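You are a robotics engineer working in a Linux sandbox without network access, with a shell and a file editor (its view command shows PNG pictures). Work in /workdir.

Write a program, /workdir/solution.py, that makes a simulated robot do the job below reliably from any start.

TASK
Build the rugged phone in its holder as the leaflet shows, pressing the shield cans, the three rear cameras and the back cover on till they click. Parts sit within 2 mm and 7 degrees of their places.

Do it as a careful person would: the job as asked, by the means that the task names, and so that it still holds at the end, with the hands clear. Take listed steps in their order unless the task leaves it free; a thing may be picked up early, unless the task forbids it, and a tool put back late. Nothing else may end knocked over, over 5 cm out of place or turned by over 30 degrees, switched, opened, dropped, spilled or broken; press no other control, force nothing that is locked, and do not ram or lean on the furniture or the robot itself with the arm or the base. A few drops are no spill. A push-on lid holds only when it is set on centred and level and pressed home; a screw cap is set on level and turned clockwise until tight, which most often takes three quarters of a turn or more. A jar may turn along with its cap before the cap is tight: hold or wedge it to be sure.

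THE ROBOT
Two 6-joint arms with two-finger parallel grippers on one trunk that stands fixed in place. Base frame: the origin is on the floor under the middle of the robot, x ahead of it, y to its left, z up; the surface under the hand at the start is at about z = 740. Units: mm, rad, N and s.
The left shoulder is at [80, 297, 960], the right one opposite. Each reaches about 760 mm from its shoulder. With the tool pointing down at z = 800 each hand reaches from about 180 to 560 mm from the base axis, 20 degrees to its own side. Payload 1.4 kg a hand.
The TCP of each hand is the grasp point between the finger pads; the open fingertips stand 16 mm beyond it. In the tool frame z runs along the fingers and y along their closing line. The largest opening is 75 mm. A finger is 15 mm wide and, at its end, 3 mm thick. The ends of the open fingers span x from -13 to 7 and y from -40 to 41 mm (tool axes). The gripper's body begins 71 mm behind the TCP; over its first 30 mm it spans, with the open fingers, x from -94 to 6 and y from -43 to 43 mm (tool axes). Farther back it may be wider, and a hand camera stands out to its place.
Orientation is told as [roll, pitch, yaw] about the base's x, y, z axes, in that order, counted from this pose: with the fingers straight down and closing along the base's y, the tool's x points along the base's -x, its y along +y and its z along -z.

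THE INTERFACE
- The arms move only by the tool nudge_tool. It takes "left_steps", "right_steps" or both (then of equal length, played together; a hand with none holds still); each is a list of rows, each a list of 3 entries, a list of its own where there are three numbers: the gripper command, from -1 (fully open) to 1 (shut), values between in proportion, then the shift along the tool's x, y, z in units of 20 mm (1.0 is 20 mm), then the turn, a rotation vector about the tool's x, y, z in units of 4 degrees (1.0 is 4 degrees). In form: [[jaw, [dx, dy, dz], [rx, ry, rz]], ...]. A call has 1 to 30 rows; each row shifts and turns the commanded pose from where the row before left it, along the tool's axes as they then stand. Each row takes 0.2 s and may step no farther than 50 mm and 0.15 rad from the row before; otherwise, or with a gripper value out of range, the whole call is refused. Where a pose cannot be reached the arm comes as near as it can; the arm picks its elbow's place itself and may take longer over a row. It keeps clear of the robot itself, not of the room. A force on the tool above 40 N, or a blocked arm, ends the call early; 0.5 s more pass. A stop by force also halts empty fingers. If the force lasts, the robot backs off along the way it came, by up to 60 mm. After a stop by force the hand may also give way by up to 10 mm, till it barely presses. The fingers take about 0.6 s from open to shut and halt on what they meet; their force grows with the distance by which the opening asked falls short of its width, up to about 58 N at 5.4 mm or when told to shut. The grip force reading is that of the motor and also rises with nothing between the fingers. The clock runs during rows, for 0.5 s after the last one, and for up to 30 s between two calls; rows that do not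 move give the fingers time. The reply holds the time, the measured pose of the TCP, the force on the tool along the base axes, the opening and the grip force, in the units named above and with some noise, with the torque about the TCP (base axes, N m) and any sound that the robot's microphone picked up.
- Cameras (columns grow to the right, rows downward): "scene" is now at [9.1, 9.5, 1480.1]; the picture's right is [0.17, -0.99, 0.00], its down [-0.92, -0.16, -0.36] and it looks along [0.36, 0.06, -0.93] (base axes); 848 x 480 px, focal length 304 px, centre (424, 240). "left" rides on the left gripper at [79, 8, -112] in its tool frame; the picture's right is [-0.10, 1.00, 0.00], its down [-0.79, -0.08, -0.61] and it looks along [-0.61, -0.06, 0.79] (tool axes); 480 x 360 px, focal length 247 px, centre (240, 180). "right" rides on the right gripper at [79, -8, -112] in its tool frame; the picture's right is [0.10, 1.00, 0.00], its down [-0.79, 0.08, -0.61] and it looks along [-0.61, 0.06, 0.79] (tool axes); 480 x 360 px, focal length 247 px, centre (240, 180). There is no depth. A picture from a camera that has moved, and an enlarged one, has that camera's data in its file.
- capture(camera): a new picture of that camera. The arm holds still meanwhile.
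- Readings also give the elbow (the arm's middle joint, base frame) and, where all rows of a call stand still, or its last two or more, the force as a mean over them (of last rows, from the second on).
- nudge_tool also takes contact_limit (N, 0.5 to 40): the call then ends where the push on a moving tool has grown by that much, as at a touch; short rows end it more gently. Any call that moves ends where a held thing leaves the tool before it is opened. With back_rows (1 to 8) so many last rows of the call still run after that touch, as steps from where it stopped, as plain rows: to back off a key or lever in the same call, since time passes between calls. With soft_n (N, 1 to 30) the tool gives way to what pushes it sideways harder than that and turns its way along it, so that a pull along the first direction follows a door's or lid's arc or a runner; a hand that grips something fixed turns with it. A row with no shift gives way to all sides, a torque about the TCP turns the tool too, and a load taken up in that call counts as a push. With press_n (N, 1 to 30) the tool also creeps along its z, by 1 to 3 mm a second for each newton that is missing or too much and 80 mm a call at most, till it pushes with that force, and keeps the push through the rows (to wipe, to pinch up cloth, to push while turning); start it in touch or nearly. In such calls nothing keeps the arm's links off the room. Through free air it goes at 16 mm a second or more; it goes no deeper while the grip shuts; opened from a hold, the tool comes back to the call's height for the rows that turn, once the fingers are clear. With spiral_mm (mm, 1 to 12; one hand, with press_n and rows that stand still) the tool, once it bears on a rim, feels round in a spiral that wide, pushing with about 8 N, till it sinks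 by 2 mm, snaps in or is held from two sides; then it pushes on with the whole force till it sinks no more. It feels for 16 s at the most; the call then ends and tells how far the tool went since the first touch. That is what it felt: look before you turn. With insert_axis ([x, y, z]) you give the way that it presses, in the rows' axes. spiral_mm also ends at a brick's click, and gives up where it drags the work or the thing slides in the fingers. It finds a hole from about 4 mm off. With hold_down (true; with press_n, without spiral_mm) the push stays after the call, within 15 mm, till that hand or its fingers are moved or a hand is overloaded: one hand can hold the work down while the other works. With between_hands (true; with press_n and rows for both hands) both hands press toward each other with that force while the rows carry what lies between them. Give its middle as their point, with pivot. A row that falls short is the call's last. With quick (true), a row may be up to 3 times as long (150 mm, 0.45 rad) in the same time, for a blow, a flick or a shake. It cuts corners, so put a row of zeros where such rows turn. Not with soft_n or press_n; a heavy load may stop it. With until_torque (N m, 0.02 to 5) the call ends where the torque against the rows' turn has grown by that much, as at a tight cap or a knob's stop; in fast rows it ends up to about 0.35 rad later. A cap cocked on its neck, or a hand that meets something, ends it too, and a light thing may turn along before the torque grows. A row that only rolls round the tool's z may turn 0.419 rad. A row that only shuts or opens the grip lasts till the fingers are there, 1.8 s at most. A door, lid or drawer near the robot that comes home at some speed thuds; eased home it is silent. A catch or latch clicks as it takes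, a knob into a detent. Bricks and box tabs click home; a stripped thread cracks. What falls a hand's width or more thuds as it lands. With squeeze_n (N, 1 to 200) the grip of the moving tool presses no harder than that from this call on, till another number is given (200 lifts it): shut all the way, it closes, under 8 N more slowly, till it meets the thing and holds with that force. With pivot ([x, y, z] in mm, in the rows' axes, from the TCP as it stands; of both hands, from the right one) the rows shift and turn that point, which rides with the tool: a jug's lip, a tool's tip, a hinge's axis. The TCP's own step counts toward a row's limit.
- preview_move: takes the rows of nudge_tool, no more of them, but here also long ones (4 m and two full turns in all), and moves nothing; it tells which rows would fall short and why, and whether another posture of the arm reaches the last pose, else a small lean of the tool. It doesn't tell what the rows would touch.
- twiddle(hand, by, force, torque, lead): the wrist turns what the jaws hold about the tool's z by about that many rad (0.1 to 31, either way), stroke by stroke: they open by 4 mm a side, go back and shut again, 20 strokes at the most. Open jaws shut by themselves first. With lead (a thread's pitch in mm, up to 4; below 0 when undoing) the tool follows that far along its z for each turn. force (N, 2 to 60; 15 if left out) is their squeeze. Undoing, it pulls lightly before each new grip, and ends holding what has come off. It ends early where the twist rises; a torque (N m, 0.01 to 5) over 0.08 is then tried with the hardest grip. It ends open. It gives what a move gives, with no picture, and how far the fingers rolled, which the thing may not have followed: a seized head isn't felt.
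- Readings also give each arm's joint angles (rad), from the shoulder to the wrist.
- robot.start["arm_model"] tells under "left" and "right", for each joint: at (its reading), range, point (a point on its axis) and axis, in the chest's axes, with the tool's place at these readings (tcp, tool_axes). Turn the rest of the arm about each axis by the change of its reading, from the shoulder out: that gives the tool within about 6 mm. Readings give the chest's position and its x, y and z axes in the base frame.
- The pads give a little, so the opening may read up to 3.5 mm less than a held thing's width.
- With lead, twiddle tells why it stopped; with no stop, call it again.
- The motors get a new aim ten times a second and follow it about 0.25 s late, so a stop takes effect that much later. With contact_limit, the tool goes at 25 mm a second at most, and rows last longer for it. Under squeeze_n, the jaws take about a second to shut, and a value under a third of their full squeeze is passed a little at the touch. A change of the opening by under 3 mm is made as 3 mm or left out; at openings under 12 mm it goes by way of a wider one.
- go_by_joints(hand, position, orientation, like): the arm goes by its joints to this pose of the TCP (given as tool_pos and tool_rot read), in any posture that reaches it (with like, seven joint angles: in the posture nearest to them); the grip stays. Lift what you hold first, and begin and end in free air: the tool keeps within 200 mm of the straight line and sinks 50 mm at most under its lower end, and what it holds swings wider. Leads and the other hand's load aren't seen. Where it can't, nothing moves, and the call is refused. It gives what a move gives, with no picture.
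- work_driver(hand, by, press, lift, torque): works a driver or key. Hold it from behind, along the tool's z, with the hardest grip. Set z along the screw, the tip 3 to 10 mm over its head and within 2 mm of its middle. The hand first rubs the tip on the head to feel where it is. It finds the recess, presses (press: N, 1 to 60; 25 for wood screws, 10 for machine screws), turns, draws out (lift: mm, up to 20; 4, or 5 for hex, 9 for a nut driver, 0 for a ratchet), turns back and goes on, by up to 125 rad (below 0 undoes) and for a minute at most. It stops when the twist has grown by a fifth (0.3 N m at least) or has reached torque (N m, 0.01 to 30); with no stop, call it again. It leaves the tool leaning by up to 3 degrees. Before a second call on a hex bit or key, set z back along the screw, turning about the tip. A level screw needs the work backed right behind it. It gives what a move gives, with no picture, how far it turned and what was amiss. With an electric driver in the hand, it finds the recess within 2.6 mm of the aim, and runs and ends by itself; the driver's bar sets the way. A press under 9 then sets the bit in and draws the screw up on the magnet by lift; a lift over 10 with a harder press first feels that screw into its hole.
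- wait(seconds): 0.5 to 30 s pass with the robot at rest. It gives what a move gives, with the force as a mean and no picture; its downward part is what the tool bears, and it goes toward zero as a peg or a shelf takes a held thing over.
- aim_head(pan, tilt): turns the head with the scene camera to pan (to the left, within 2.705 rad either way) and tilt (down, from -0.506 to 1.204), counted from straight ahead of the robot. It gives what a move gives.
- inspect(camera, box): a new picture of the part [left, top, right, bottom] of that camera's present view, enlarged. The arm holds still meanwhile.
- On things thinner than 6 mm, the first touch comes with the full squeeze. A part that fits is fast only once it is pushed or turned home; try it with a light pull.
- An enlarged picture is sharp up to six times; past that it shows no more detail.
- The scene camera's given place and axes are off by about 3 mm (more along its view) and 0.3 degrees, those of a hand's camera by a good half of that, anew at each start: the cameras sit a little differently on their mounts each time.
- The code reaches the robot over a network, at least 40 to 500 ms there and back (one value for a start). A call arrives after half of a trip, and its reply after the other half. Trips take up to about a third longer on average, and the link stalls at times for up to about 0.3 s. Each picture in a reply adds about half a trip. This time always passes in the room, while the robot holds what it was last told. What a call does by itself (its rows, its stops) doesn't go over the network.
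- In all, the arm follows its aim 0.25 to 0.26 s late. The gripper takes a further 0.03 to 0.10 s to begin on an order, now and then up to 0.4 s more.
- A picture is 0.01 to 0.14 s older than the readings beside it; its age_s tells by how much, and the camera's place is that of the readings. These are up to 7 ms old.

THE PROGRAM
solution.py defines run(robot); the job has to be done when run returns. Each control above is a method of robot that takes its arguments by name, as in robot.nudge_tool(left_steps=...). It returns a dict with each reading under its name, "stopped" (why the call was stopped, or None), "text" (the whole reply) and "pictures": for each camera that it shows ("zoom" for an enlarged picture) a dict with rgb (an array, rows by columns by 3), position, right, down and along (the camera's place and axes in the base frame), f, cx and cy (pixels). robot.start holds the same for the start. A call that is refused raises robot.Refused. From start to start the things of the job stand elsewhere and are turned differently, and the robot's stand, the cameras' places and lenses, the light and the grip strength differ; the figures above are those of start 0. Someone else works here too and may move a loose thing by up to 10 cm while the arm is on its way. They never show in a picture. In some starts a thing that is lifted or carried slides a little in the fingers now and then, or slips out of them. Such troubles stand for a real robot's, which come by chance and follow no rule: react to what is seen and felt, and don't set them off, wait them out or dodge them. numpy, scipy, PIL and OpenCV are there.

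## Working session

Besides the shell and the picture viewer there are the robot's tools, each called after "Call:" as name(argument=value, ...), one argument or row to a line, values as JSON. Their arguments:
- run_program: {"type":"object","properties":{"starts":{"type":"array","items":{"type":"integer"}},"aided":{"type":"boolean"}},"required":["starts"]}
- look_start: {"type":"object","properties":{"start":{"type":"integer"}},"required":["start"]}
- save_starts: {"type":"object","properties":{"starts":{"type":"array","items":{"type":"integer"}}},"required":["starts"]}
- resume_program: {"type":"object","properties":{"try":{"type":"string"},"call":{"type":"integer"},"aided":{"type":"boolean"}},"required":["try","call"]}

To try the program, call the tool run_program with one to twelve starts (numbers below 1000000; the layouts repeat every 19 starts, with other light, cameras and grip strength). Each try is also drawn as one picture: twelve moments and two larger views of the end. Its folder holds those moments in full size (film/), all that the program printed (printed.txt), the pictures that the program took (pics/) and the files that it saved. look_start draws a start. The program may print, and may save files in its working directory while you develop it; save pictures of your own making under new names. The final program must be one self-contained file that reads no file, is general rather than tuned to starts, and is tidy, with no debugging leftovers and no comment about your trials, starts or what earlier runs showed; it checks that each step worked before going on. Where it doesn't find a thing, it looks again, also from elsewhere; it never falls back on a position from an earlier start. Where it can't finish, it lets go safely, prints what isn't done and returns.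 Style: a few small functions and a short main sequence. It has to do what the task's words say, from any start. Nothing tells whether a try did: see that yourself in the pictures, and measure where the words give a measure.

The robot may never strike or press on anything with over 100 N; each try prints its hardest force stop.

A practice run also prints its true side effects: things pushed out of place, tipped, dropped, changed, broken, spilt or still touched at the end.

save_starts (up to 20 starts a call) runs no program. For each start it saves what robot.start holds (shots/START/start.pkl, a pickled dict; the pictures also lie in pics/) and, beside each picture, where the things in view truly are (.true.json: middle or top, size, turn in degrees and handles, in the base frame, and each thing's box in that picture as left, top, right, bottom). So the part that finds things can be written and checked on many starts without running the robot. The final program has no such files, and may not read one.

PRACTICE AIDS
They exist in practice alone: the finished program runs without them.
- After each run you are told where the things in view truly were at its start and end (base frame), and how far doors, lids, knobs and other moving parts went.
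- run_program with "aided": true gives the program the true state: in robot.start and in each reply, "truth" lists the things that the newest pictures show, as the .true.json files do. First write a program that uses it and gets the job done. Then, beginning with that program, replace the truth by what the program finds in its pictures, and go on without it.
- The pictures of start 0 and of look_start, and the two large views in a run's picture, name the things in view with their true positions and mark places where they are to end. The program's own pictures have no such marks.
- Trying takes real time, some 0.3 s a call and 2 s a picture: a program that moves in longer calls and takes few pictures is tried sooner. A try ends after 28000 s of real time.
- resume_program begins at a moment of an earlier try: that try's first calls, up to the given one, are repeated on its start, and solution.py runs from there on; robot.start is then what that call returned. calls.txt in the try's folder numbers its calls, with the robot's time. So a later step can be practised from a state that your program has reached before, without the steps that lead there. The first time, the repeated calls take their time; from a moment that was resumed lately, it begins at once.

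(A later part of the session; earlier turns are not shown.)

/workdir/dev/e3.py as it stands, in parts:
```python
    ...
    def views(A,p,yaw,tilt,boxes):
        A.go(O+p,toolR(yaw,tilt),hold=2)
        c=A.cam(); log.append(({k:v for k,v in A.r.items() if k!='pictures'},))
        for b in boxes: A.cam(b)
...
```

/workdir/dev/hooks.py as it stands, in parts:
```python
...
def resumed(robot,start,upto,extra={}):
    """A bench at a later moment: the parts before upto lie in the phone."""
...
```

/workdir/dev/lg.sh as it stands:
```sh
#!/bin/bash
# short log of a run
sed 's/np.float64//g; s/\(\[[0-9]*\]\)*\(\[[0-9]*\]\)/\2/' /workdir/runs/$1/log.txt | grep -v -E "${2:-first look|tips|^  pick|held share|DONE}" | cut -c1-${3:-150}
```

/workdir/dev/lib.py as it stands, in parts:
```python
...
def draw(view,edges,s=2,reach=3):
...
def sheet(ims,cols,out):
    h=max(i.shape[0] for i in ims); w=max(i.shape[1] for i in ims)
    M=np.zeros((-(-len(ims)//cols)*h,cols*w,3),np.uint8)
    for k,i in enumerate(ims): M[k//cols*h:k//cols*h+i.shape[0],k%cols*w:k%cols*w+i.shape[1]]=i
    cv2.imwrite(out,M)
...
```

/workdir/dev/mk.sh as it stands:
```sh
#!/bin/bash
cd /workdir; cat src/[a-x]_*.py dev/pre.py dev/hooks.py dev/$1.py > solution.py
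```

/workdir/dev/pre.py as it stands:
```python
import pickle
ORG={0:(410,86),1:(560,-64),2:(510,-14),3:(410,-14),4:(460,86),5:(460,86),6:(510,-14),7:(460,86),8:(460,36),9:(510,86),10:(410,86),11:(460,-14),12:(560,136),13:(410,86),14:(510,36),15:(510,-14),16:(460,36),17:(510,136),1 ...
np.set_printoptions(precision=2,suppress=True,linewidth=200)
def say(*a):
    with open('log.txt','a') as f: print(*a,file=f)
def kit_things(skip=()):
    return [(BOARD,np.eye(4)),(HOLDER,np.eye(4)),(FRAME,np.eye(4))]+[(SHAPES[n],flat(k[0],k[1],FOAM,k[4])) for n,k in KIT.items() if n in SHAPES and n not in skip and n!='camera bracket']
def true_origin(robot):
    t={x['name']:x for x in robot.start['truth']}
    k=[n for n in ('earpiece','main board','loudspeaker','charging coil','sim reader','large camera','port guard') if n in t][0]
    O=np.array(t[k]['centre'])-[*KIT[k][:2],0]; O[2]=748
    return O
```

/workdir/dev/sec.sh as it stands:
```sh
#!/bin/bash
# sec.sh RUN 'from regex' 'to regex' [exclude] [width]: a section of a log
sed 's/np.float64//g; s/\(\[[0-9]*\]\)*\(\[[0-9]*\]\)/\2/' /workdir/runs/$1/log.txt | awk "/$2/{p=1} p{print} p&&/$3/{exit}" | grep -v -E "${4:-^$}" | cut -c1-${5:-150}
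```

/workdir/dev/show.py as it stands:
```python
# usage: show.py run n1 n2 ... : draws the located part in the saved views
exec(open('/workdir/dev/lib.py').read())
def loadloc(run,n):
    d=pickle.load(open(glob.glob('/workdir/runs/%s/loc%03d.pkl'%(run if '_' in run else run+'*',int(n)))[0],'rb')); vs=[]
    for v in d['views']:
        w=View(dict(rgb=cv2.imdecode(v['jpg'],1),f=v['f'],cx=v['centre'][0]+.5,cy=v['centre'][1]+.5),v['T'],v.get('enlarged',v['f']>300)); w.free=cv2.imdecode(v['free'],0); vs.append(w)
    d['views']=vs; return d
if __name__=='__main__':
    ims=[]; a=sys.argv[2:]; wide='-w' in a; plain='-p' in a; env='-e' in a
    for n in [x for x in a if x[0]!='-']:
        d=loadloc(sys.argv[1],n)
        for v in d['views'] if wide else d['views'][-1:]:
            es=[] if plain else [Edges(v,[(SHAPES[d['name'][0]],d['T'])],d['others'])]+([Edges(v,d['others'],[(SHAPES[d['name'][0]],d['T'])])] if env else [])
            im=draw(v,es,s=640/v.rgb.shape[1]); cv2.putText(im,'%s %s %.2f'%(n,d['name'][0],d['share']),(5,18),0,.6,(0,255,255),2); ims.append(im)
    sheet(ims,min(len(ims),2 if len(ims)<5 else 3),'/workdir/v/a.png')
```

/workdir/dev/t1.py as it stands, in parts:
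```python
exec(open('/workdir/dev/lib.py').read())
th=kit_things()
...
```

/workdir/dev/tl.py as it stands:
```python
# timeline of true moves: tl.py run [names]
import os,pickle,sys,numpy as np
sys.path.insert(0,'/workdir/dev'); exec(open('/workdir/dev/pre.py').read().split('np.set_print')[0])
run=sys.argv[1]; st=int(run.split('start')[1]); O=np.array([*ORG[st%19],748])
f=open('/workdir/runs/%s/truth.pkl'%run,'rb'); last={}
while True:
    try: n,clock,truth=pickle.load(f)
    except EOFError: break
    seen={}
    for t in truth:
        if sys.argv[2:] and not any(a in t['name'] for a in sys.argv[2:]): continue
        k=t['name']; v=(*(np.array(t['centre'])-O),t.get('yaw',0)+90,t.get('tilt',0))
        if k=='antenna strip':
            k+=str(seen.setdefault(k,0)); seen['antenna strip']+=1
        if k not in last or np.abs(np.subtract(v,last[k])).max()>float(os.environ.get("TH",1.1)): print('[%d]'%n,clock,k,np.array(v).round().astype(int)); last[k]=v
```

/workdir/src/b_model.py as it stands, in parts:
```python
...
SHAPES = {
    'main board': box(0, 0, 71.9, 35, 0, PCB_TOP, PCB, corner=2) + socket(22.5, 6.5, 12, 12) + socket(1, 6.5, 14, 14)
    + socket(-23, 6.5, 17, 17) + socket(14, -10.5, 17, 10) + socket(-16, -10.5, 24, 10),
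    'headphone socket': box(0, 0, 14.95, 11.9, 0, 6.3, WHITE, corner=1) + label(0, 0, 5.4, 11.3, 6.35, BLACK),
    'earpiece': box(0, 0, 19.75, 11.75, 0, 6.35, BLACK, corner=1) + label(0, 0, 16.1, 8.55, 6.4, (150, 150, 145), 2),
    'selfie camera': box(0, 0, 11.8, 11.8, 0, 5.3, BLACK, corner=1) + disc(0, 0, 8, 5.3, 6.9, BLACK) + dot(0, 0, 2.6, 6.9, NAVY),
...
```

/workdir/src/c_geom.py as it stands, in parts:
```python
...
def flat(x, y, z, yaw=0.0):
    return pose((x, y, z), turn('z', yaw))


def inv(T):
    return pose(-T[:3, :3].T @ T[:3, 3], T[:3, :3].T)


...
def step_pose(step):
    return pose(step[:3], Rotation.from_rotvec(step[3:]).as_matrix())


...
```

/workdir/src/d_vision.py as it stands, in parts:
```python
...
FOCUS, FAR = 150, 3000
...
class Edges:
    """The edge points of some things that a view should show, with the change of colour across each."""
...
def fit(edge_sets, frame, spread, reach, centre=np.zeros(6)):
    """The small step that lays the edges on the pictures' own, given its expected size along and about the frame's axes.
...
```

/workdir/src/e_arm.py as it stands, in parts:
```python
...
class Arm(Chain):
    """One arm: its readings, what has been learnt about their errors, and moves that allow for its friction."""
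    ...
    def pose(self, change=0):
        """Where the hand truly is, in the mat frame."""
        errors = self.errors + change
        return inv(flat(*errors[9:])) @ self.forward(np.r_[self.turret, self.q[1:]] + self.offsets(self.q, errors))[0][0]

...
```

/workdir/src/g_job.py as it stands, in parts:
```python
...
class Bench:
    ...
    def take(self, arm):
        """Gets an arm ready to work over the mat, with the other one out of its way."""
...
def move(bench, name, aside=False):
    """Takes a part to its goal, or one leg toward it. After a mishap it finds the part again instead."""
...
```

```bash
cd /workdir && dev/sec.sh 043_start28 'DONE charging' 'FAILED back' 'search|level' 140 | head -70; python3 dev/tl.py 043_start28 cover coil bracket frame guard| awk '{n=substr($1,2)+0} n>=99' | head -30
```

```text
DONE charging coil 1697
back cover left 270 5 cost 0.2 [(22.0), (12.0)]  clock 1628.8
[101]    see [0.73 0.69] 0.91 [-0.03  0.65 -0.02] [-0.1 -0.2 -0.3]
    settle 0 [ 3.13  2.74 13.95]
    settle 1 [-0.97 -0.66  0.  ]
[102]    see [0.72 0.69] 0.92 [ 0.02 -0.06 -0.02] [-0.1 -0.1  0.1]
    settle 0 [-0.81 -0.45 -0.3 ]
  gripped 24.1 of 25.5 in hand [ 0.27 -0.04  0.27] [ 0.08 -0.21  0.12]
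    settle 0 [-0.3  -1.81  1.56]
    settle 1 [-0.73 -0.1   0.3 ]
  down 0 rim 12.4 2.3 [0.75 0.7 ] [0.38 3.47 0.04] [0.1 0.3 0.2] F [-0.2 -0.7  4.8]  width 25.2
    settle 0 [ -3.45   0.45 -15.83]
    settle 1 [ 0.77 -0.85  0.35]
  down 1 rim 12.4 2.3 [0.75 0.68] [0.84 2.28 0.13] [ 0.3 -0.1  0.1] F [ 2.2 -1.9  6.7]  width 25.2
    settle 0 [ -2.2    0.82 -15.74]
    settle 1 [-0.91 -0.9   0.14]
  down 2 rim 12.4 2.3 [0.74 0.69] [0.82 3.8  0.22] [0.2 0.  0.2] F [ 0.7 -0.8  5.9]  width 25.2
    settle 0 [ -3.76   0.82 -15.65]
    settle 1 [-0.28  0.01 -1.05]
  down 3 rim 12.4 2.3 [0.76 0.71] [-2.28  2.83  2.55] [0.4 0.5 0.1] F [-2.   0.9  6.3]  width 25.2
    settle 0 [ -2.73  -2.14 -13.32]
    settle 1 [0.17 0.27 0.09]
  down 4 rim 12.4 2.3 [0.76 0.69] [0.8  1.29 2.17] [ 0.2 -0.3  0.1] F [ 0.3 -0.9  6.5]  width 25.2
[103]    see [0.73 0.67] 0.81 [-0.2  -0.03  0.18] [ 2.3 -0.1  0.1]
  left [0.6  1.26 1.38] [ 2.3 -0.1  0.1]
    settle 0 [-0.46 -2.46  7.59]
    settle 1 [-0.54  0.82  1.16]
  on [0.29 1.23 1.24]
  press left 15 False [ 5.1 -3.5  7.9]
    settle 0 [-0.32  4.7   2.32]
    settle 1 [-0.76  0.34 -0.17]
  on [0.   0.93 0.75]
  press left 22 False [ 2.5 -1.2  8.1]
    settle 0 [0.72 3.45 3.57]
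    settle 1 [1.02 0.54 0.24]
  on [0.34 0.32 0.49]
  press left 29 False [-1.1 -0.5  5.3]
    settle 0 [2.39 2.42 7.1 ]
    settle 1 [-0.74  0.14 -1.31]
  on [0.3  0.4  0.35]
STOP stopped in row 10 (left hand): the arm was blocked (hand on something outside); the commanded pose is now the measured one [-3.7  1.5  
  press left 36 False [ 4.2 -1.4  0.6]
AGAIN back cover [0.6  1.26 1.38] [ 2.3 -0.1  0.1]
back cover left 270 5 cost 0.2 [(22.0), (12.0)]  clock 1776.7
[104]    see [0.75 0.74] 0.92 [ 0.53 -0.26  0.01] [ 0.2  0.2 -0.1]
    settle 0 [-3.99 -1.86  9.01]
    settle 1 [0.1  2.07 2.86]
    settle 2 [ 0.36 -0.36  1.56]
    settle 3 [ 0.28 -0.28  0.5 ]
[105]    see [0.74 0.69] 0.92 [0.01 0.93 0.  ] [0.1 0.1 0.1]
    settle 0 [1.09 0.45 1.51]
    settle 1 [1.34 0.63 1.35]
    settle 2 [-0.07 -0.61  1.29]
    settle 3 [ 0.42 -1.44  0.91]
[106]    see [0.74 0.67] 0.92 [ 0.08 -0.7   0.01] [-0.   0.1 -0.2]
    settle 0 [ 0.05 -0.36  0.52]
  gripped 25.2 of 25.5 in hand [ 0.54  1.38 -0.41] [ 0.15 -0.14 -0.08]
    settle 0 [ 1.99 -1.52 -1.11]
    settle 1 [-1.3  -0.69 -1.3 ]
  down 0 rim 12.4 2.3 [0.77 0.71] [1.87 3.2  0.27] [-0.2 -0.1  0.3] F [ 3.5 -2.7  7.2]  width 25.2
    settle 0 [ -3.25   1.83 -15.61]
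    settle 1 [-0.07  0.39  0.74]
  down 1 rim 12.4 2.3 [0.73 0.67] [-0.16  2.65 -0.27] [0.3 0.1 0.2] F [-1.4 -0.4  5.5]  width 25.2
    settle 0 [ -2.57  -0.13 -16.14]
    settle 1 [-1.16 -1.61 -3.82]
    settle 2 [ 0.55 -0.14 -1.74]
  down 2 rim 12.4 2.3 [0.79 0.73] [0.54 3.88 1.09] [ 0.5  0.1 -0. ] F [ 3.4 -2.2  6.5]  width 25.2
    settle 0 [ -3.75   0.56 -14.78]
    settle 1 [-0.47  0.38 -1.51]
    settle 2 [0.31 0.93 1.5 ]
[99] None charging coil [ -1 -11  37   0   0]
[99] None charging coil [  0 -10  25   0   0]
[106] None camera bracket [-1 47 23  0  2]
[106] None camera bracket [-1 47 23  0  0]
[121] None camera bracket [ 1 47 23  0  0]
[121] None camera bracket [ 0 47 23  0  3]
[121] None camera bracket [ 0 47 24  0  5]
[125] None camera bracket [ 0 47 23  0  2]
[125] None camera bracket [-1 48 24  0  5]
[128] None camera bracket [ 0 47 23  0  0]
[128] None camera bracket [ 0 47 23  0  3]
[128] None camera bracket [ 0 47 24  0  5]
[129] None port guard [  0 -73  22   0   0]
[135] None camera bracket [ 0 47 23  0  0]
[149] None port guard [  1 -75  22   0   0]
[149] None port guard [  0 -73  22   0   0]
[149] None camera bracket [ 0 47 23  0  3]
[153] None camera bracket [ 0 47 23  0  0]
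[153] None camera bracket [ 0 48 23  0  3]
[158] None camera bracket [-1 47 23  0  0]
[158] None camera bracket [ 0 48 23  0  3]
```

```bash
cd /workdir && python3 dev/show.py 043_start28 100 103 104 106 -p
```

```text
(no output)
```

View /workdir/v/a.png

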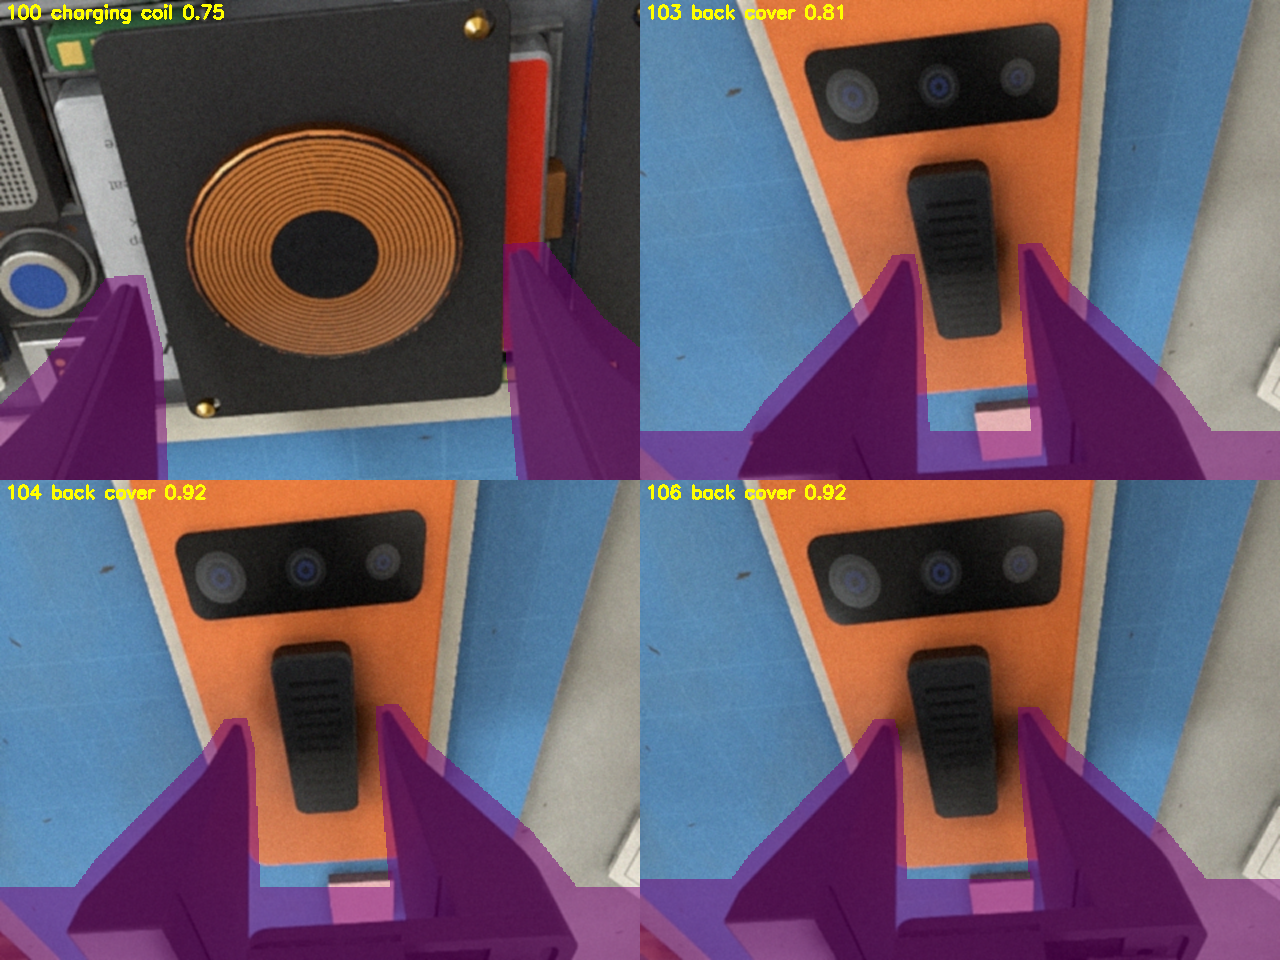

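```bash
cd /workdir && python3 dev/show.py 043_start28 101 103 -w -e; grep -n "back cover" runs/043_start28/log.txt | head -5 | cut -c1-170; sed -n '/search back cover/,/search camera/p' runs/043_start28/log.txt | head -8 | cut -c1-170
```

```text
5:[3]  search back cover [-124.4    0.     0. ] 0.392 [-144.4     0.77    0.  ] 0
9:[4][5][6][7][8]   examined back cover [0.95 0.23 0.67 0.26] [-141.76    0.01   -0.75] 0.0 lean 0.5 evidence 0.76 ground [0. 0.]
417:back cover left 270 5 cost 0.2 [np.float64(22.0), np.float64(12.0)]  clock 1628.8
458:AGAIN back cover [0.6  1.26 1.38] [ 2.3 -0.1  0.1]
459:back cover left 270 5 cost 0.2 [np.float64(22.0), np.float64(12.0)]  clock 1776.7
[3]  search back cover [-124.4    0.     0. ] 0.392 [-144.4     0.77    0.  ] 0
first look right [0.87] [ -0.03   0.02  -0.     0.03  -0.02   0.    -0.     0.    -0.   506.35  83.17 741.71  -0.19]
tips right 0.007 [-0.03  0.42 -0.17]
mount right [ -80. -180.   36.] [ 0.42 -0.1   0.14] [0.87]
[4][5][6][7][8]   examined back cover [0.95 0.23 0.67 0.26] [-141.76    0.01   -0.75] 0.0 lean 0.5 evidence 0.76 ground [0. 0.]
[9]   level 0.92 [-142.16   -0.22   -0.04] -0.0
[10]  search camera bracket [-132.  160.    0.] 0.365 [-172.    184.62    0.  ] -144
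[112]  search back cover [ 0 90  0] 0.346 [ 10.   -16.92   0.  ] 0
```

View /workdir/v/a.png

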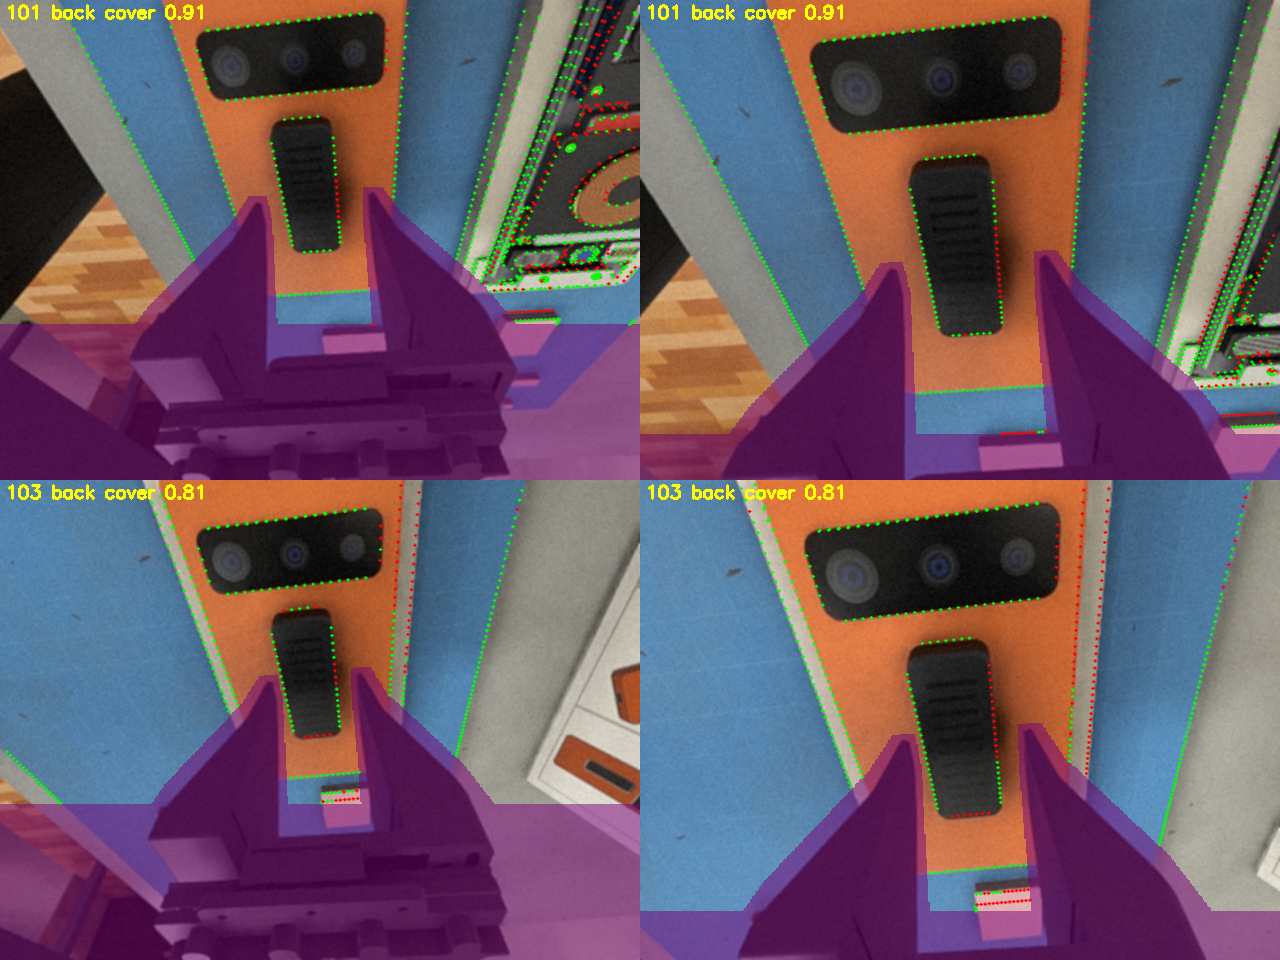

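```bash
cd /workdir && grep -n -E "squeeze" runs/043_start28/calls.txt | awk -F: '{print $2}' | cut -c1-60 | tail -12 | head -4; head -c 600 runs/043_start28/calls.txt; awk '$2>1640 && $2<1680' runs/043_start28/calls.txt | cut -c1-70 | head -40
```

```text
1 1.0 s go_by_joints
2 2.1 s go_by_joints
3 2.6 s capture
4 9.1 s go_by_joints
5 9.5 s preview_move
6 14.0 s nudge_tool
7 15.2 s go_by_joints
8 15.7 s preview_move
9 21.6 s nudge_tool
10 22.2 s preview_move
11 23.3 s go_by_joints
12 23.8 s preview_move
13 29.5 s nudge_tool
14 29.9 s capture
15 31.9 s go_by_joints
16 35.5 s nudge_tool
17 35.9 s capture
18 36.7 s inspect
19 37.4 s inspect
20 38.0 s capture
21 40.4 s nudge_tool
22 41.5 s go_by_joints
23 42.1 s preview_move
24 47.2 s nudge_tool
25 47.7 s capture
26 48.5 s inspect
27 53.0 s go_by_joints
28 53.6 s preview_move
29 57.9 s nudge_tool
3771 1640.7 s nudge_tool
772 1641.2 s capture
773 1642.0 s inspect
774 1645.8 s nudge_tool
775 1646.3 s capture
776 1647.0 s inspect
777 1650.1 s nudge_tool
778 1652.2 s nudge_tool
779 1653.4 s go_by_joints
780 1658.2 s nudge_tool
781 1658.6 s capture
782 1659.5 s inspect
783 1663.5 s nudge_tool
784 1666.9 s nudge_tool
785 1667.3 s capture
786 1668.2 s inspect
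787 1672.2 s nudge_tool
788 1675.5 s nudge_tool
789 1675.9 s capture
790 1676.8 s inspect
```

```bash
cd /workdir && python3 - <<'EOF'
exec(open('/workdir/dev/lib.py').read())
ims=[]
for n in ('781_left','785_left','789_left','782_zoom'):
    im=cv2.imread('/workdir/runs/043_start28/pics/%s.png'%n); im=cv2.resize(im,(640,480)); cv2.putText(im,n,(5,18),0,.6,(0,255,255),2); ims.append(im)
sheet(ims,2,'/workdir/v/a.png')
EOF
```

```text
[ WARN:0@0.177] global loadsave.cpp:275 findDecoder imread_('/workdir/runs/043_start28/pics/781_left.png'): can't open/read file: check file path/integrity
Traceback (most recent call last):
  File "<stdin>", line 4, in <module>
cv2.error: OpenCV(4.12.0) /io/opencv/modules/imgproc/src/resize.cpp:4208: error: (-215:Assertion failed) !ssize.empty() in function 'resize'
```

View /workdir/v/a.png

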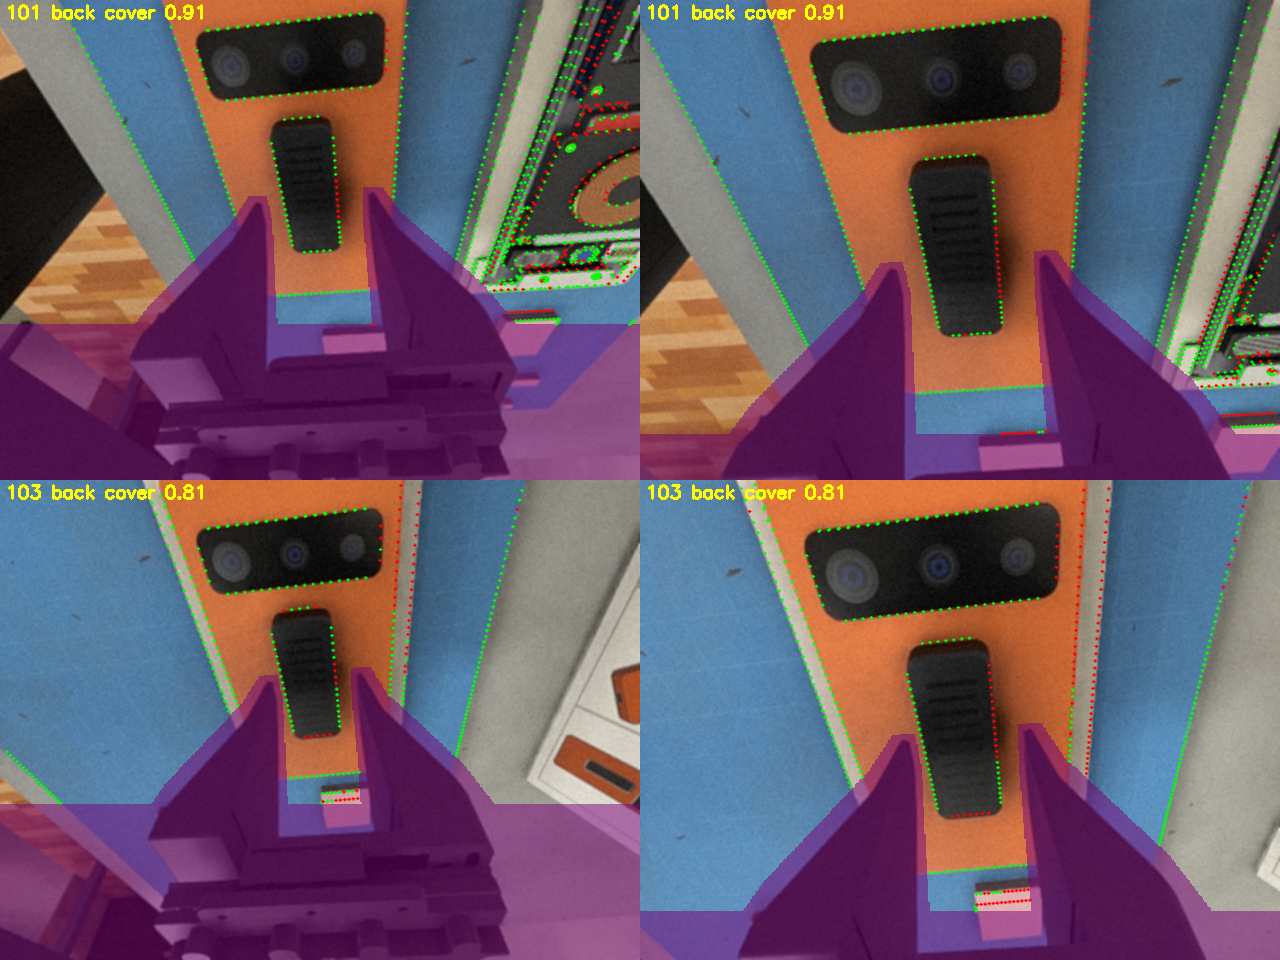

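```bash
cd /workdir && awk '$2>1622 && $2<1640' runs/043_start28/calls.txt | cut -c1-70; for r in 043_start20 043_start22; do dev/sec.sh $r 'DONE charging' 'DONE back' 'search|level|settle|STOP' 130; done
cat >> dev/hooks.py <<'EOF'
def pack(v): return dict(jpg=cv2.imencode('.png',v.rgb.astype(np.uint8))[1],f=v.f,centre=v.centre,enlarged=v.enlarged,free=cv2.imencode('.png',v.free)[1],T=v.T)
def dump_looks():
    _look=Arm.look
    def look(self,things,others=(),close=None):
        before=self.pose(); views=_look(self,things,others,close); COUNT[0]+=1
        pickle.dump(dict(name=['look'],before=before@self.mount,T=self.pose(),share=self.share[-1],mount=self.mount,things=[(np.asarray(s,np.float32),t) for s,t in things],others=[(np.asarray(s,np.float32),t) for s,t in others],views=[pack(v) for v in views]),open('loc%03d.pkl'%COUNT[0],'wb'))
        say('   look',COUNT[0],self.pose()[:3,3],'change',(self.pose()-before)[:3,3])
        return views
    Arm.look=look
EOF
cat > dev/e23.py <<'EOF'
def run(robot):
    bench=resumed(robot,28,'back cover',{'back cover':flat(-142.2,-0.2,0,0)})
    bench.take(bench.arms[0]); dump_looks()
    move(bench,'back cover')
EOF
dev/mk.sh e23
```

```text
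762 1622.5 s capture
763 1623.3 s inspect
764 1625.4 s nudge_tool
765 1626.9 s nudge_tool
766 1628.8 s nudge_tool
767 1629.3 s capture
768 1630.2 s inspect
769 1633.0 s nudge_tool
770 1634.2 s go_by_joints
DONE charging coil 1791
back cover right 270 -15 cost 5.43 [(22.0), (12.0)]  clock 1660.4
[165]    see [0.84 0.8 ] 0.9 [-0.43 -0.02 -0.01] [ 0.1 -0.1  0. ]
[166]    see [0.83 0.64] 0.92 [-0.25  0.56 -0.  ] [-0.  -0.1  0. ]
  gripped 24.1 of 25.5 in hand [-0.41 -0.31  0.01] [-0.06 -0.32  0.14]
  down 0 rim 12.3 2.3 [0.95 0.94] [ 0.22 -0.44  0.77] [ 0.3 -0.1 -0.1] F [1.2 0.7 4.6]  width 25.2
[167]    see [0.94 0.93] 0.85 [ 0.64 -0.09 -0.06] [-0.9 -0.4 -0. ]
  left [ 0.86 -0.53  1.14] [-0.9 -0.4 -0.1]
  on [-1.33 -0.38 -1.08]
  press right 15 False [-1.3 -0.1  7.4]
  on [ 0.84 -0.44 -0.69]
  press right 22 False [-4.7 -1.5  6.1]
  on [ 0.4  -0.29 -1.14]
  press right 29 True [-1.9 -1.1  2.6]
DONE back cover 1916
DONE charging coil 1489
back cover left 270 0 cost 1.89 [(22.0), (12.0)]  clock 889.2
[117]    see [0.59 0.54] 0.9 [ 0.77 -0.19 -0.01] [-0.1  0.   0.1]
[118]    see [0.63 0.56] 0.89 [ 0.08  0.23 -0.01] [-0.2  0.  -0. ]
  gripped 24.1 of 25.5 in hand [0.19 0.75 0.19] [-0.21 -0.22 -0.22]
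  down 0 rim 12.3 2.3 [0.78 0.74] [ 0.76 -0.67  0.74] [-0.4  0.1  0. ] F [-2.   1.   7.1]  width 25.2
[119]    see [0.64 0.55] 0.9 [ 0.01  1.51 -0.19] [-0.3 -0.8 -0. ]
  left [0.77 0.84 1.01] [-0.3 -0.8 -0. ]
  on [-0.06 -0.98  0.24]
  press right 15 False [1.7 1.4 8.7]
  on [-0.72 -0.93 -0.51]
  press right 22 False [2.6 2.  8.1]
  on [ 0.77 -0.84 -0.83]
  press right 29 True [ 0.5 -0.1  8.1]
DONE back cover 1647
```

Call:
resume_program(
  try="043_start28",
  call=768,
)

```text
start 28: the program ran to its end; ended at 1736 s after 54 calls; force stops 0; side effects: none; picture: runs/044_start28/film.png
truly, at the start (base frame, mm): earpiece middle [553.0, 311.0, 759.0], turned 0.0 degrees; selfie camera middle [553.0, 361.0, 759.0], turned -90.0 degrees; headphone socket middle [553.0, 408.0, 759.0], turned -90.0 degrees; loudspeaker middle [553.0, -169.0, 759.0], turned -90.0 degrees; vibration motor middle [553.0, -229.0, 759.0], turned -90.0 degrees; sim reader middle [488.0, -169.0, 759.0], turned 0.0 degrees; antenna strip middle [498.0, -229.0, 759.0], turned -90.0 degrees; antenna strip middle [453.0, -229.0, 759.0], turned -90.0 degrees; main board middle [513.0, 246.0, 758.0], turned -90.0 degrees; camera bracket middle [338.0, 270.0, 753.0], turned 122.0 degrees; charge port board middle [383.0, -169.0, 758.0], turned -90.0 degrees; port guard middle [383.0, -229.0, 759.0], turned -90.0 degrees; flat battery middle [523.0, -82.0, 760.0], turned -90.0 degrees; charging coil middle [388.0, -84.0, 758.0], turned -90.0 degrees; long shield can middle [483.0, 311.0, 758.0], turned -90.0 degrees; short shield can middle [483.0, 361.0, 758.0], turned 0.0 degrees
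truly, at the end (base frame, mm): rugged back cover middle [510.0, 78.0, 779.0], turned -90.0 degrees; rugged phone frame middle [510.0, 86.0, 767.0], turned -90.0 degrees; phone job board middle [448.0, 86.0, 752.0], turned -90.0 degrees; rugged phone leaflet middle [775.0, 130.0, 873.0], turned -89.0 degrees
```

```bash
cd /workdir; dev/lg.sh 044_start28 'first|tips|settle' 140 | head -40
```

```text
mount left [-20. 180.  36.] [ 0.31 -1.11 -0.76] [0.73]
back cover left 270 5 cost 0.2 [(22.0), (12.0)]  clock 1653.9
   look 1 [-139.99    1.81   28.6 ] change [ 3.    0.61 -1.23]
[2]    see [0.68 0.67] 0.89 [ 0.39 -0.16 -0.01] [ 0. -0. -0.]
   look 3 [-141.85    0.02   16.83] change [ 0.59 -0.05  0.12]
[4]    see [0.7  0.68] 0.89 [ 0.15 -0.21 -0.01] [-0.1 -0.   0.1]
  gripped 24.1 of 25.5 in hand [-0.76 -0.59 -0.87] [ 0.09 -0.01 -0.02]
   look 5 [-1.95  7.56 50.41] change [-0.79  7.53 -0.74]
   look 6 [ 1.14  3.79 32.85] change [0.76 1.25 1.37]
  down 0 rim 12.0 2.3 [0.74 0.69] [1.16 3.85 0.15] [ 0.2 -0.1  0. ] F [-2.   1.8  4.6]  width 25.2
   look 7 [-1.06  3.15 35.69] change [-0.6   1.01  0.6 ]
  down 1 rim 12.0 2.3 [0.78 0.73] [-1.08  3.24  2.99] [0.3 0.1 0.1] F [-3.2  0.5  6.1]  width 25.2
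   look 8 [ 0.67  1.23 34.93] change [-0.07  0.66  0.33]
  down 2 rim 12.0 2.3 [0.79 0.71] [0.78 1.2  2.22] [-0.1 -0.4 -0. ] F [-1.7  0.5  5.6]  width 25.2
   look 9 [ 2.3   3.65 47.19] change [-0.87 -0.51 -1.74]
[10]    see [0.72 0.65] 0.71 [-0.98  0.43  0.17] [2.  0.4 0.6]
  left [-0.2   1.63  1.37] [2.  0.4 0.5]
```

```bash
cd /workdir && cat > dev/t31.py <<'EOF'
exec(open('/workdir/dev/show.py').read().split("if __name__")[0])
d=loadloc(sys.argv[1],sys.argv[2]); v=d['views'][0]; ims=[]
for T in (d['before'],v.T):
    v.T=T; ims.append(draw(v,[Edges(v,d['things'],d['others'],grid=True)],s=1.6))
sheet(ims,2,'/workdir/v/a.png')
EOF
python3 dev/t31.py 044_start28 5
```

```text
(no output)
```

View /workdir/v/a.png

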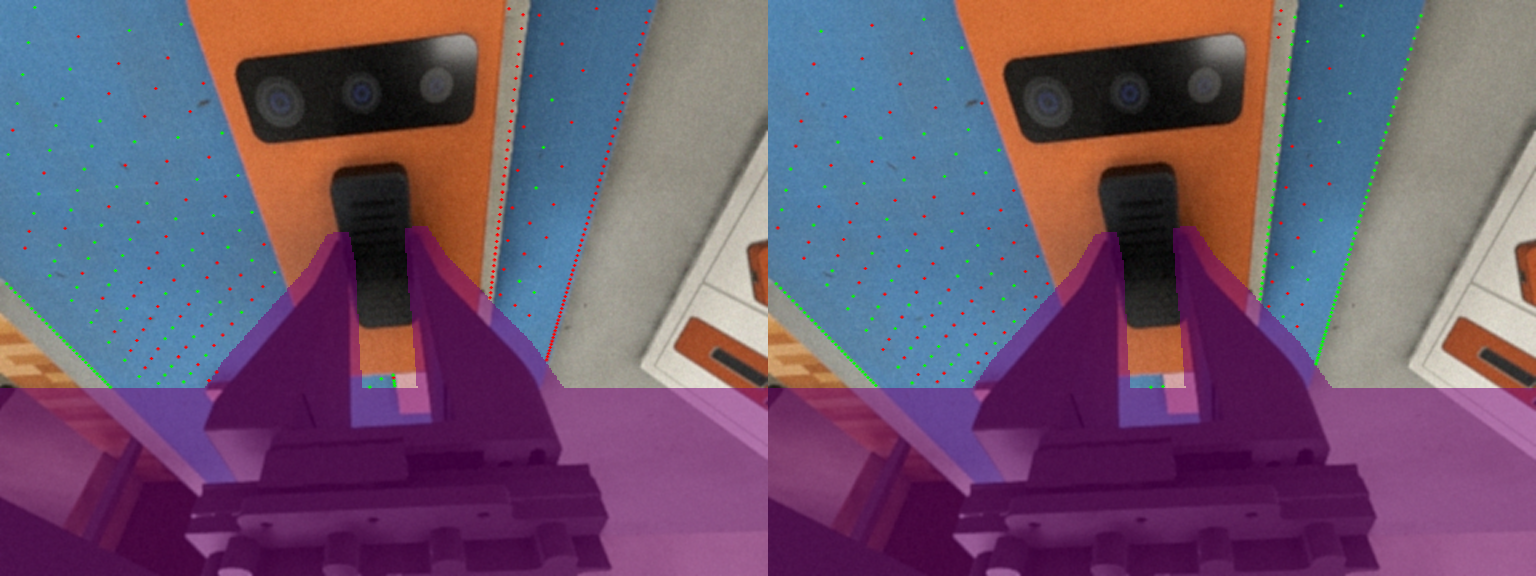

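```bash
cd /workdir && cat > dev/t32.py <<'EOF'
exec(open('/workdir/dev/show.py').read().split("if __name__")[0])
def place(views,things,others,grid,rounds=(8,5,3)):
    first=views[0]
    for width in rounds:
        frame = first.T @ pose((0, 0, FOCUS))
        step, share, cov = fit([Edges(v, things, others, grid=grid and width < 5) for v in views], frame, (20,20,20,5,5,5), width)
        T=frame @ inv(step_pose(step)) @ pose((0, 0, -FOCUS))
        for v in views: v.T=T
    R=T[:3,:3]
    return T@pose((0,0,FOCUS)),share,np.sqrt(np.diag(R@cov[:3,:3]@R.T))
for run in sys.argv[1:]:
    rows=[]
    for f in sorted(glob.glob('/workdir/runs/%s/loc*.pkl'%run)):
        n=int(f[-7:-4]); d=loadloc(run,n)
        if len(d['views'])!=2 or d['name'][0] not in SHAPES or not d['views'][1].enlarged or d['views'][0].enlarged: continue
        T0=d['views'][0].T; things=[t for k,t in enumerate(d['others']) if k!=1]; others=[d['others'][1],(SHAPES[d['name'][0]],d['T'])]
        out=[]
        for grid in (1,0):
            for v in d['views']: v.T=T0
            out.append(place(d['views'],things,others,grid))
        diff=(out[0][0]-out[1][0])[:3,3]
        rows.append([*diff,*out[0][2],*out[1][2],out[0][1],out[1][1]])
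        if np.abs(diff).max()>0.25 or out[1][2].max()>0.25: print(' ',n,d['name'][0],np.array(rows[-1]))
    rows=np.array(rows); print(run,len(rows),'median',np.median(np.abs(rows),0))
EOF
python3 dev/t32.py 043_start22 043_start20 2>&1 | cut -c1-150 | tail -32 &
python3 - <<'EOF'
import sys; sys.argv=['x']
exec(open('/workdir/dev/t32.py').read())
for n in (5,6,7,9):
  d=loadloc('044_start28',n)
  for grid in (1,0):
    for holder in (0,1):
      for v in d['views']: v.T=d['before']
      things=[t for k,t in enumerate(d['things']) if k!=1 or holder]; others=list(d['others'])+[d['things'][1]]*(1-holder)
      T,share,sig=place(d['views'],things,others,grid,(8,4,3,8,5,3)); print(n,grid,holder,(T-d['before']@pose((0,0,FOCUS)))[:3,3],round(share,2),sig)
EOF
wait
```

```text
5 1 0 [-1.38  9.41 -0.51] 0.72 [0.34 0.43 0.19]
5 1 1 [-2.1  10.37 -0.27] 0.75 [0.23 0.37 0.19]
5 0 0 [-0.92 10.54 -0.82] 1.0 [ 2.1  20.    1.59]
5 0 1 [-2.25 10.42  0.11] 1.0 [ 0.29 20.    0.41]
6 1 0 [-0.33  3.31  2.24] 0.72 [0.34 0.41 0.18]
6 1 1 [-0.51  4.63  2.03] 0.79 [0.16 0.44 0.12]
6 0 0 [2.37 1.2  0.14] 1.0 [11.16 20.    8.79]
6 0 1 [-0.57  4.66  1.98] 1.0 [ 0.19 20.    0.15]
7 1 0 [-1.7   2.84  1.3 ] 0.71 [0.29 0.35 0.17]
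7 1 1 [-1.71  2.9   1.03] 0.8 [0.15 0.36 0.12]
7 0 0 [ 0.42  0.58 -0.26] 1.0 [8.5  9.71 6.39]
7 0 1 [-1.79  3.31  1.01] 1.0 [0.19 1.14 0.15]
9 1 0 [-1.15 -1.07 -2.69] 0.66 [0.28 0.37 0.19]
9 1 1 [-1.37  0.03 -2.92] 0.75 [0.16 0.44 0.12]
9 0 0 [-0.56 -1.24 -3.23] 0.88 [1.49 1.63 1.66]
9 0 1 [-1.37 -0.08 -2.99] 0.94 [0.21 0.98 0.15]
  85 port guard [ 0.31  0.11 -0.15  0.14  0.16  0.22  0.26  0.16  0.22  0.56  0.57]
  86 port guard [-0.1  -0.16  0.19  0.29  0.29  0.37  0.3   0.3   0.38  0.57  0.64]
  93 port guard [ 0.17  0.1  -0.17  0.17  0.15  0.26  0.27  0.17  0.29  0.64  0.65]
  94 port guard [-0.09 -0.11  0.12  0.28  0.3   0.39  0.28  0.31  0.4   0.58  0.64]
  95 port guard [-0.05 -0.09  0.12  0.28  0.29  0.38  0.3   0.3   0.4   0.57  0.63]
  96 port guard [ 0.01  0.01 -0.02  0.28  0.29  0.4   0.29  0.3   0.41  0.58  0.64]
  102 port guard [ 0.   -0.03 -0.    0.2   0.12  0.24  0.34  0.15  0.31  0.83  0.91]
  103 port guard [ 0.02 -0.01  0.02  0.19  0.09  0.23  0.33  0.12  0.28  0.84  0.91]
  111 battery [0.01 0.03 0.16 0.12 0.16 0.17 0.28 0.45 0.27 0.67 0.68]
  114 charging coil [-0.19  0.07 -0.01  0.15  0.13  0.18  0.29  0.19  0.25  0.85  0.93]
  117 back cover [ 0.04 -0.19 -0.06  0.17  0.24  0.21  0.21  0.3   0.23  0.54  0.54]
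  118 back cover [-0.49 -0.42 -0.66  0.24  0.23  0.34  0.4   0.31  0.46  0.56  0.54]
  119 back cover [-0.27  0.36  0.15  0.56  1.33  0.25 11.26 20.    8.47  0.54  1.  ]
043_start22 81 median [0.01 0.03 0.05 0.09 0.1  0.13 0.11 0.12 0.14 0.67 0.7 ]
  49 short shield can [-0.33 -0.08  0.11  0.12  0.06  0.07  0.14  0.06  0.07  0.73  0.74]
  71 small camera [-0.49  0.01  0.07  0.24  0.06  0.12  0.3   0.07  0.16  0.64  0.7 ]
  74 camera bracket [-0.02 -0.06 -0.14  0.15  0.13  0.27  0.15  0.17  0.36  0.65  0.69]
  75 camera bracket [ 0.07 -0.01 -0.03  0.16  0.17  0.16  0.21  0.28  0.19  0.73  0.85]
  109 battery [ 0.02 -0.16  0.    0.19  0.19  0.22  0.35  0.35  0.31  0.8   0.88]
  110 battery [-0.01  0.23  0.18  0.11  0.15  0.19  0.46  0.6   0.32  0.84  0.86]
  117 battery [-0.22 -0.02  0.13  0.14  0.17  0.2   0.35  0.39  0.32  0.81  0.81]
  118 battery [0.04 0.25 0.15 0.11 0.15 0.19 0.44 0.64 0.31 0.82 0.89]
  119 battery [0.05 0.36 0.18 0.11 0.15 0.19 0.49 0.64 0.33 0.82 0.83]
  122 charging coil [0.01 0.06 0.07 0.12 0.09 0.1  0.25 0.16 0.13 0.82 0.85]
  130 charging coil [-0.01  0.05  0.06  0.12  0.09  0.1   0.26  0.16  0.14  0.82  0.85]
  131 charging coil [-0.04  0.06  0.08  0.12  0.09  0.1   0.26  0.16  0.14  0.81  0.85]
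  139 charging coil [0.02 0.05 0.07 0.12 0.09 0.1  0.27 0.17 0.14 0.81 0.83]
  147 charging coil [0.1  0.06 0.07 0.12 0.09 0.1  0.26 0.16 0.14 0.82 0.85]
  165 back cover [ 0.53 -1.34 -9.69  0.26  0.6   1.59  1.65  2.42  4.37  0.8   0.83]
  166 back cover [ 5.23  1.93 -8.27  0.59  1.39  5.2   3.53  7.69  6.35  0.58  0.77]
  167 back cover [-0.03 -0.08 -0.15  0.3   0.21  0.16 11.94 20.   17.66  0.94  1.  ]
043_start20 98 median [0.02 0.02 0.03 0.09 0.08 0.09 0.11 0.09 0.1  0.8  0.83]
```

```bash
cd /workdir && dev/sec.sh 043_start31 'DONE charge port' 'AGAIN.*XX' 'search|level|see' 130 | head -58; python3 dev/tl.py 043_start31 guard coil | tail
```

```text
DONE charge port board 1367
port guard right 0 5 cost 0.2 [(22.0), 12] ('via', array([-140., -220.,    0.]), (0.0)) clock 1219.1
    settle 0 [ 0.49  0.47 17.09]
    settle 1 [1.27 0.79 0.5 ]
    settle 2 [ 0.44 -0.44  1.01]
    settle 3 [ 0.65  0.86 -0.24]
    settle 0 [ 0.55  0.31 -0.09]
  gripped 13.0 of 14 in hand [-0.97 -0.05  0.23] [-0.06  0.23  0.15]
    settle 0 [-0.74 -0.94  2.21]
    settle 1 [1.27 0.36 0.37]
  down 0 rim 0.0 1.7 [0.89 0.87] [-0.43 -0.78 -0.63] [ 0.2  0.2 -0.1] F [ 0.4 -0.2  5.8]  width 13.0
  left [-0.32 -0.76 -0.17] [-0.4 -0.1 -0.2]
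AGAIN port guard [-140.32 -146.66  -19.02] [-0.4 -0.1 -0.2]
port guard left 0 20 cost 1.04 [(22.0), (12.0)]  clock 1386.9
    settle 0 [ 0.67  3.07 11.53]
    settle 1 [-1.67 -1.25  1.9 ]
    settle 2 [0.79 0.61 0.8 ]
    settle 3 [ 0.4   0.93 -1.74]
    settle 0 [ 3.14 -1.52  0.99]
    settle 1 [ 0.33 -0.37 -2.14]
    settle 2 [-0.65  0.51  1.64]
    settle 3 [0.2  0.62 0.86]
    settle 0 [ 0.53 -0.97  0.8 ]
    settle 1 [0.2  0.12 2.11]
    settle 2 [1.03 0.13 1.8 ]
    settle 3 [-0.01 -0.33  2.22]
    settle 0 [0.86 0.25 2.43]
    settle 1 [ 1.45 -0.31  2.43]
    settle 2 [ 0.47 -0.71  2.73]
    settle 3 [0.82 0.02 2.07]
    settle 0 [ 0.15 -0.31  2.18]
    settle 1 [ 0.66 -0.55  1.73]
    settle 2 [ 1.21 -0.18  2.33]
    settle 3 [ 0.45 -0.7   1.48]
    settle 0 [0.42 0.21 2.42]
    settle 1 [-0.05  0.18  2.57]
    settle 2 [-0.55  0.07  2.07]
    settle 3 [ 0.57 -0.68  2.31]
    settle 0 [-0.44 -0.09  2.16]
    settle 1 [ 0.26 -0.3   2.05]
    settle 2 [0.44 0.39 2.35]
    settle 3 [ 0.76 -0.61  2.13]
    settle 0 [ 1.14 -0.49  2.29]
    settle 1 [ 0.67 -0.58  2.29]
    settle 2 [-0.13 -0.43  2.1 ]
    settle 3 [0.35 0.01 2.6 ]
FAILED port guard the fingers do not get round the port guard [('left', 35.4), ('right', 25.9)] False
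[104]   examined port guard [0.87 0.   0.73 0.01] [-140.2  -220.73   -0.1 ] -0.1 lean 0.9 evidence 0.63 ground [0. 0.]
AGAIN port guard [-140.24 -146.58  -18.89] [-0.2 -0.1 -0.1]
port guard left 0 20 cost 1.04 [(22.0), (12.0)]  clock 1574.0
    settle 0 [-0.11 -1.21 15.97]
    settle 1 [ 0.35 -1.26  1.19]
    settle 2 [-0.34 -0.24  1.56]
    settle 3 [ 0.48 -0.87  1.75]
    settle 0 [ 1.83 -1.24  1.64]
    settle 1 [ 0.48 -0.79  1.58]
    settle 2 [ 0.47 -0.47  2.05]
    settle 3 [ 0.17 -0.62  2.06]
[178] None charging coil [-123 -182   14    1   24]
[179] None charging coil [-123 -182   15    0   26]
[181] None charging coil [-123 -183   14    1   24]
[182] None charging coil [-122 -182   14    0   26]
[183] None charging coil [-122 -180   10   -1    0]
[190] None charging coil [-123 -183   14    0   25]
[197] None charging coil [-122 -180   10    0    0]
[204] None charging coil [-122 -182   14    0   26]
[206] None charging coil [-122 -182   14    0   24]
[211] None charging coil [-121 -180   10   -1    0]
```

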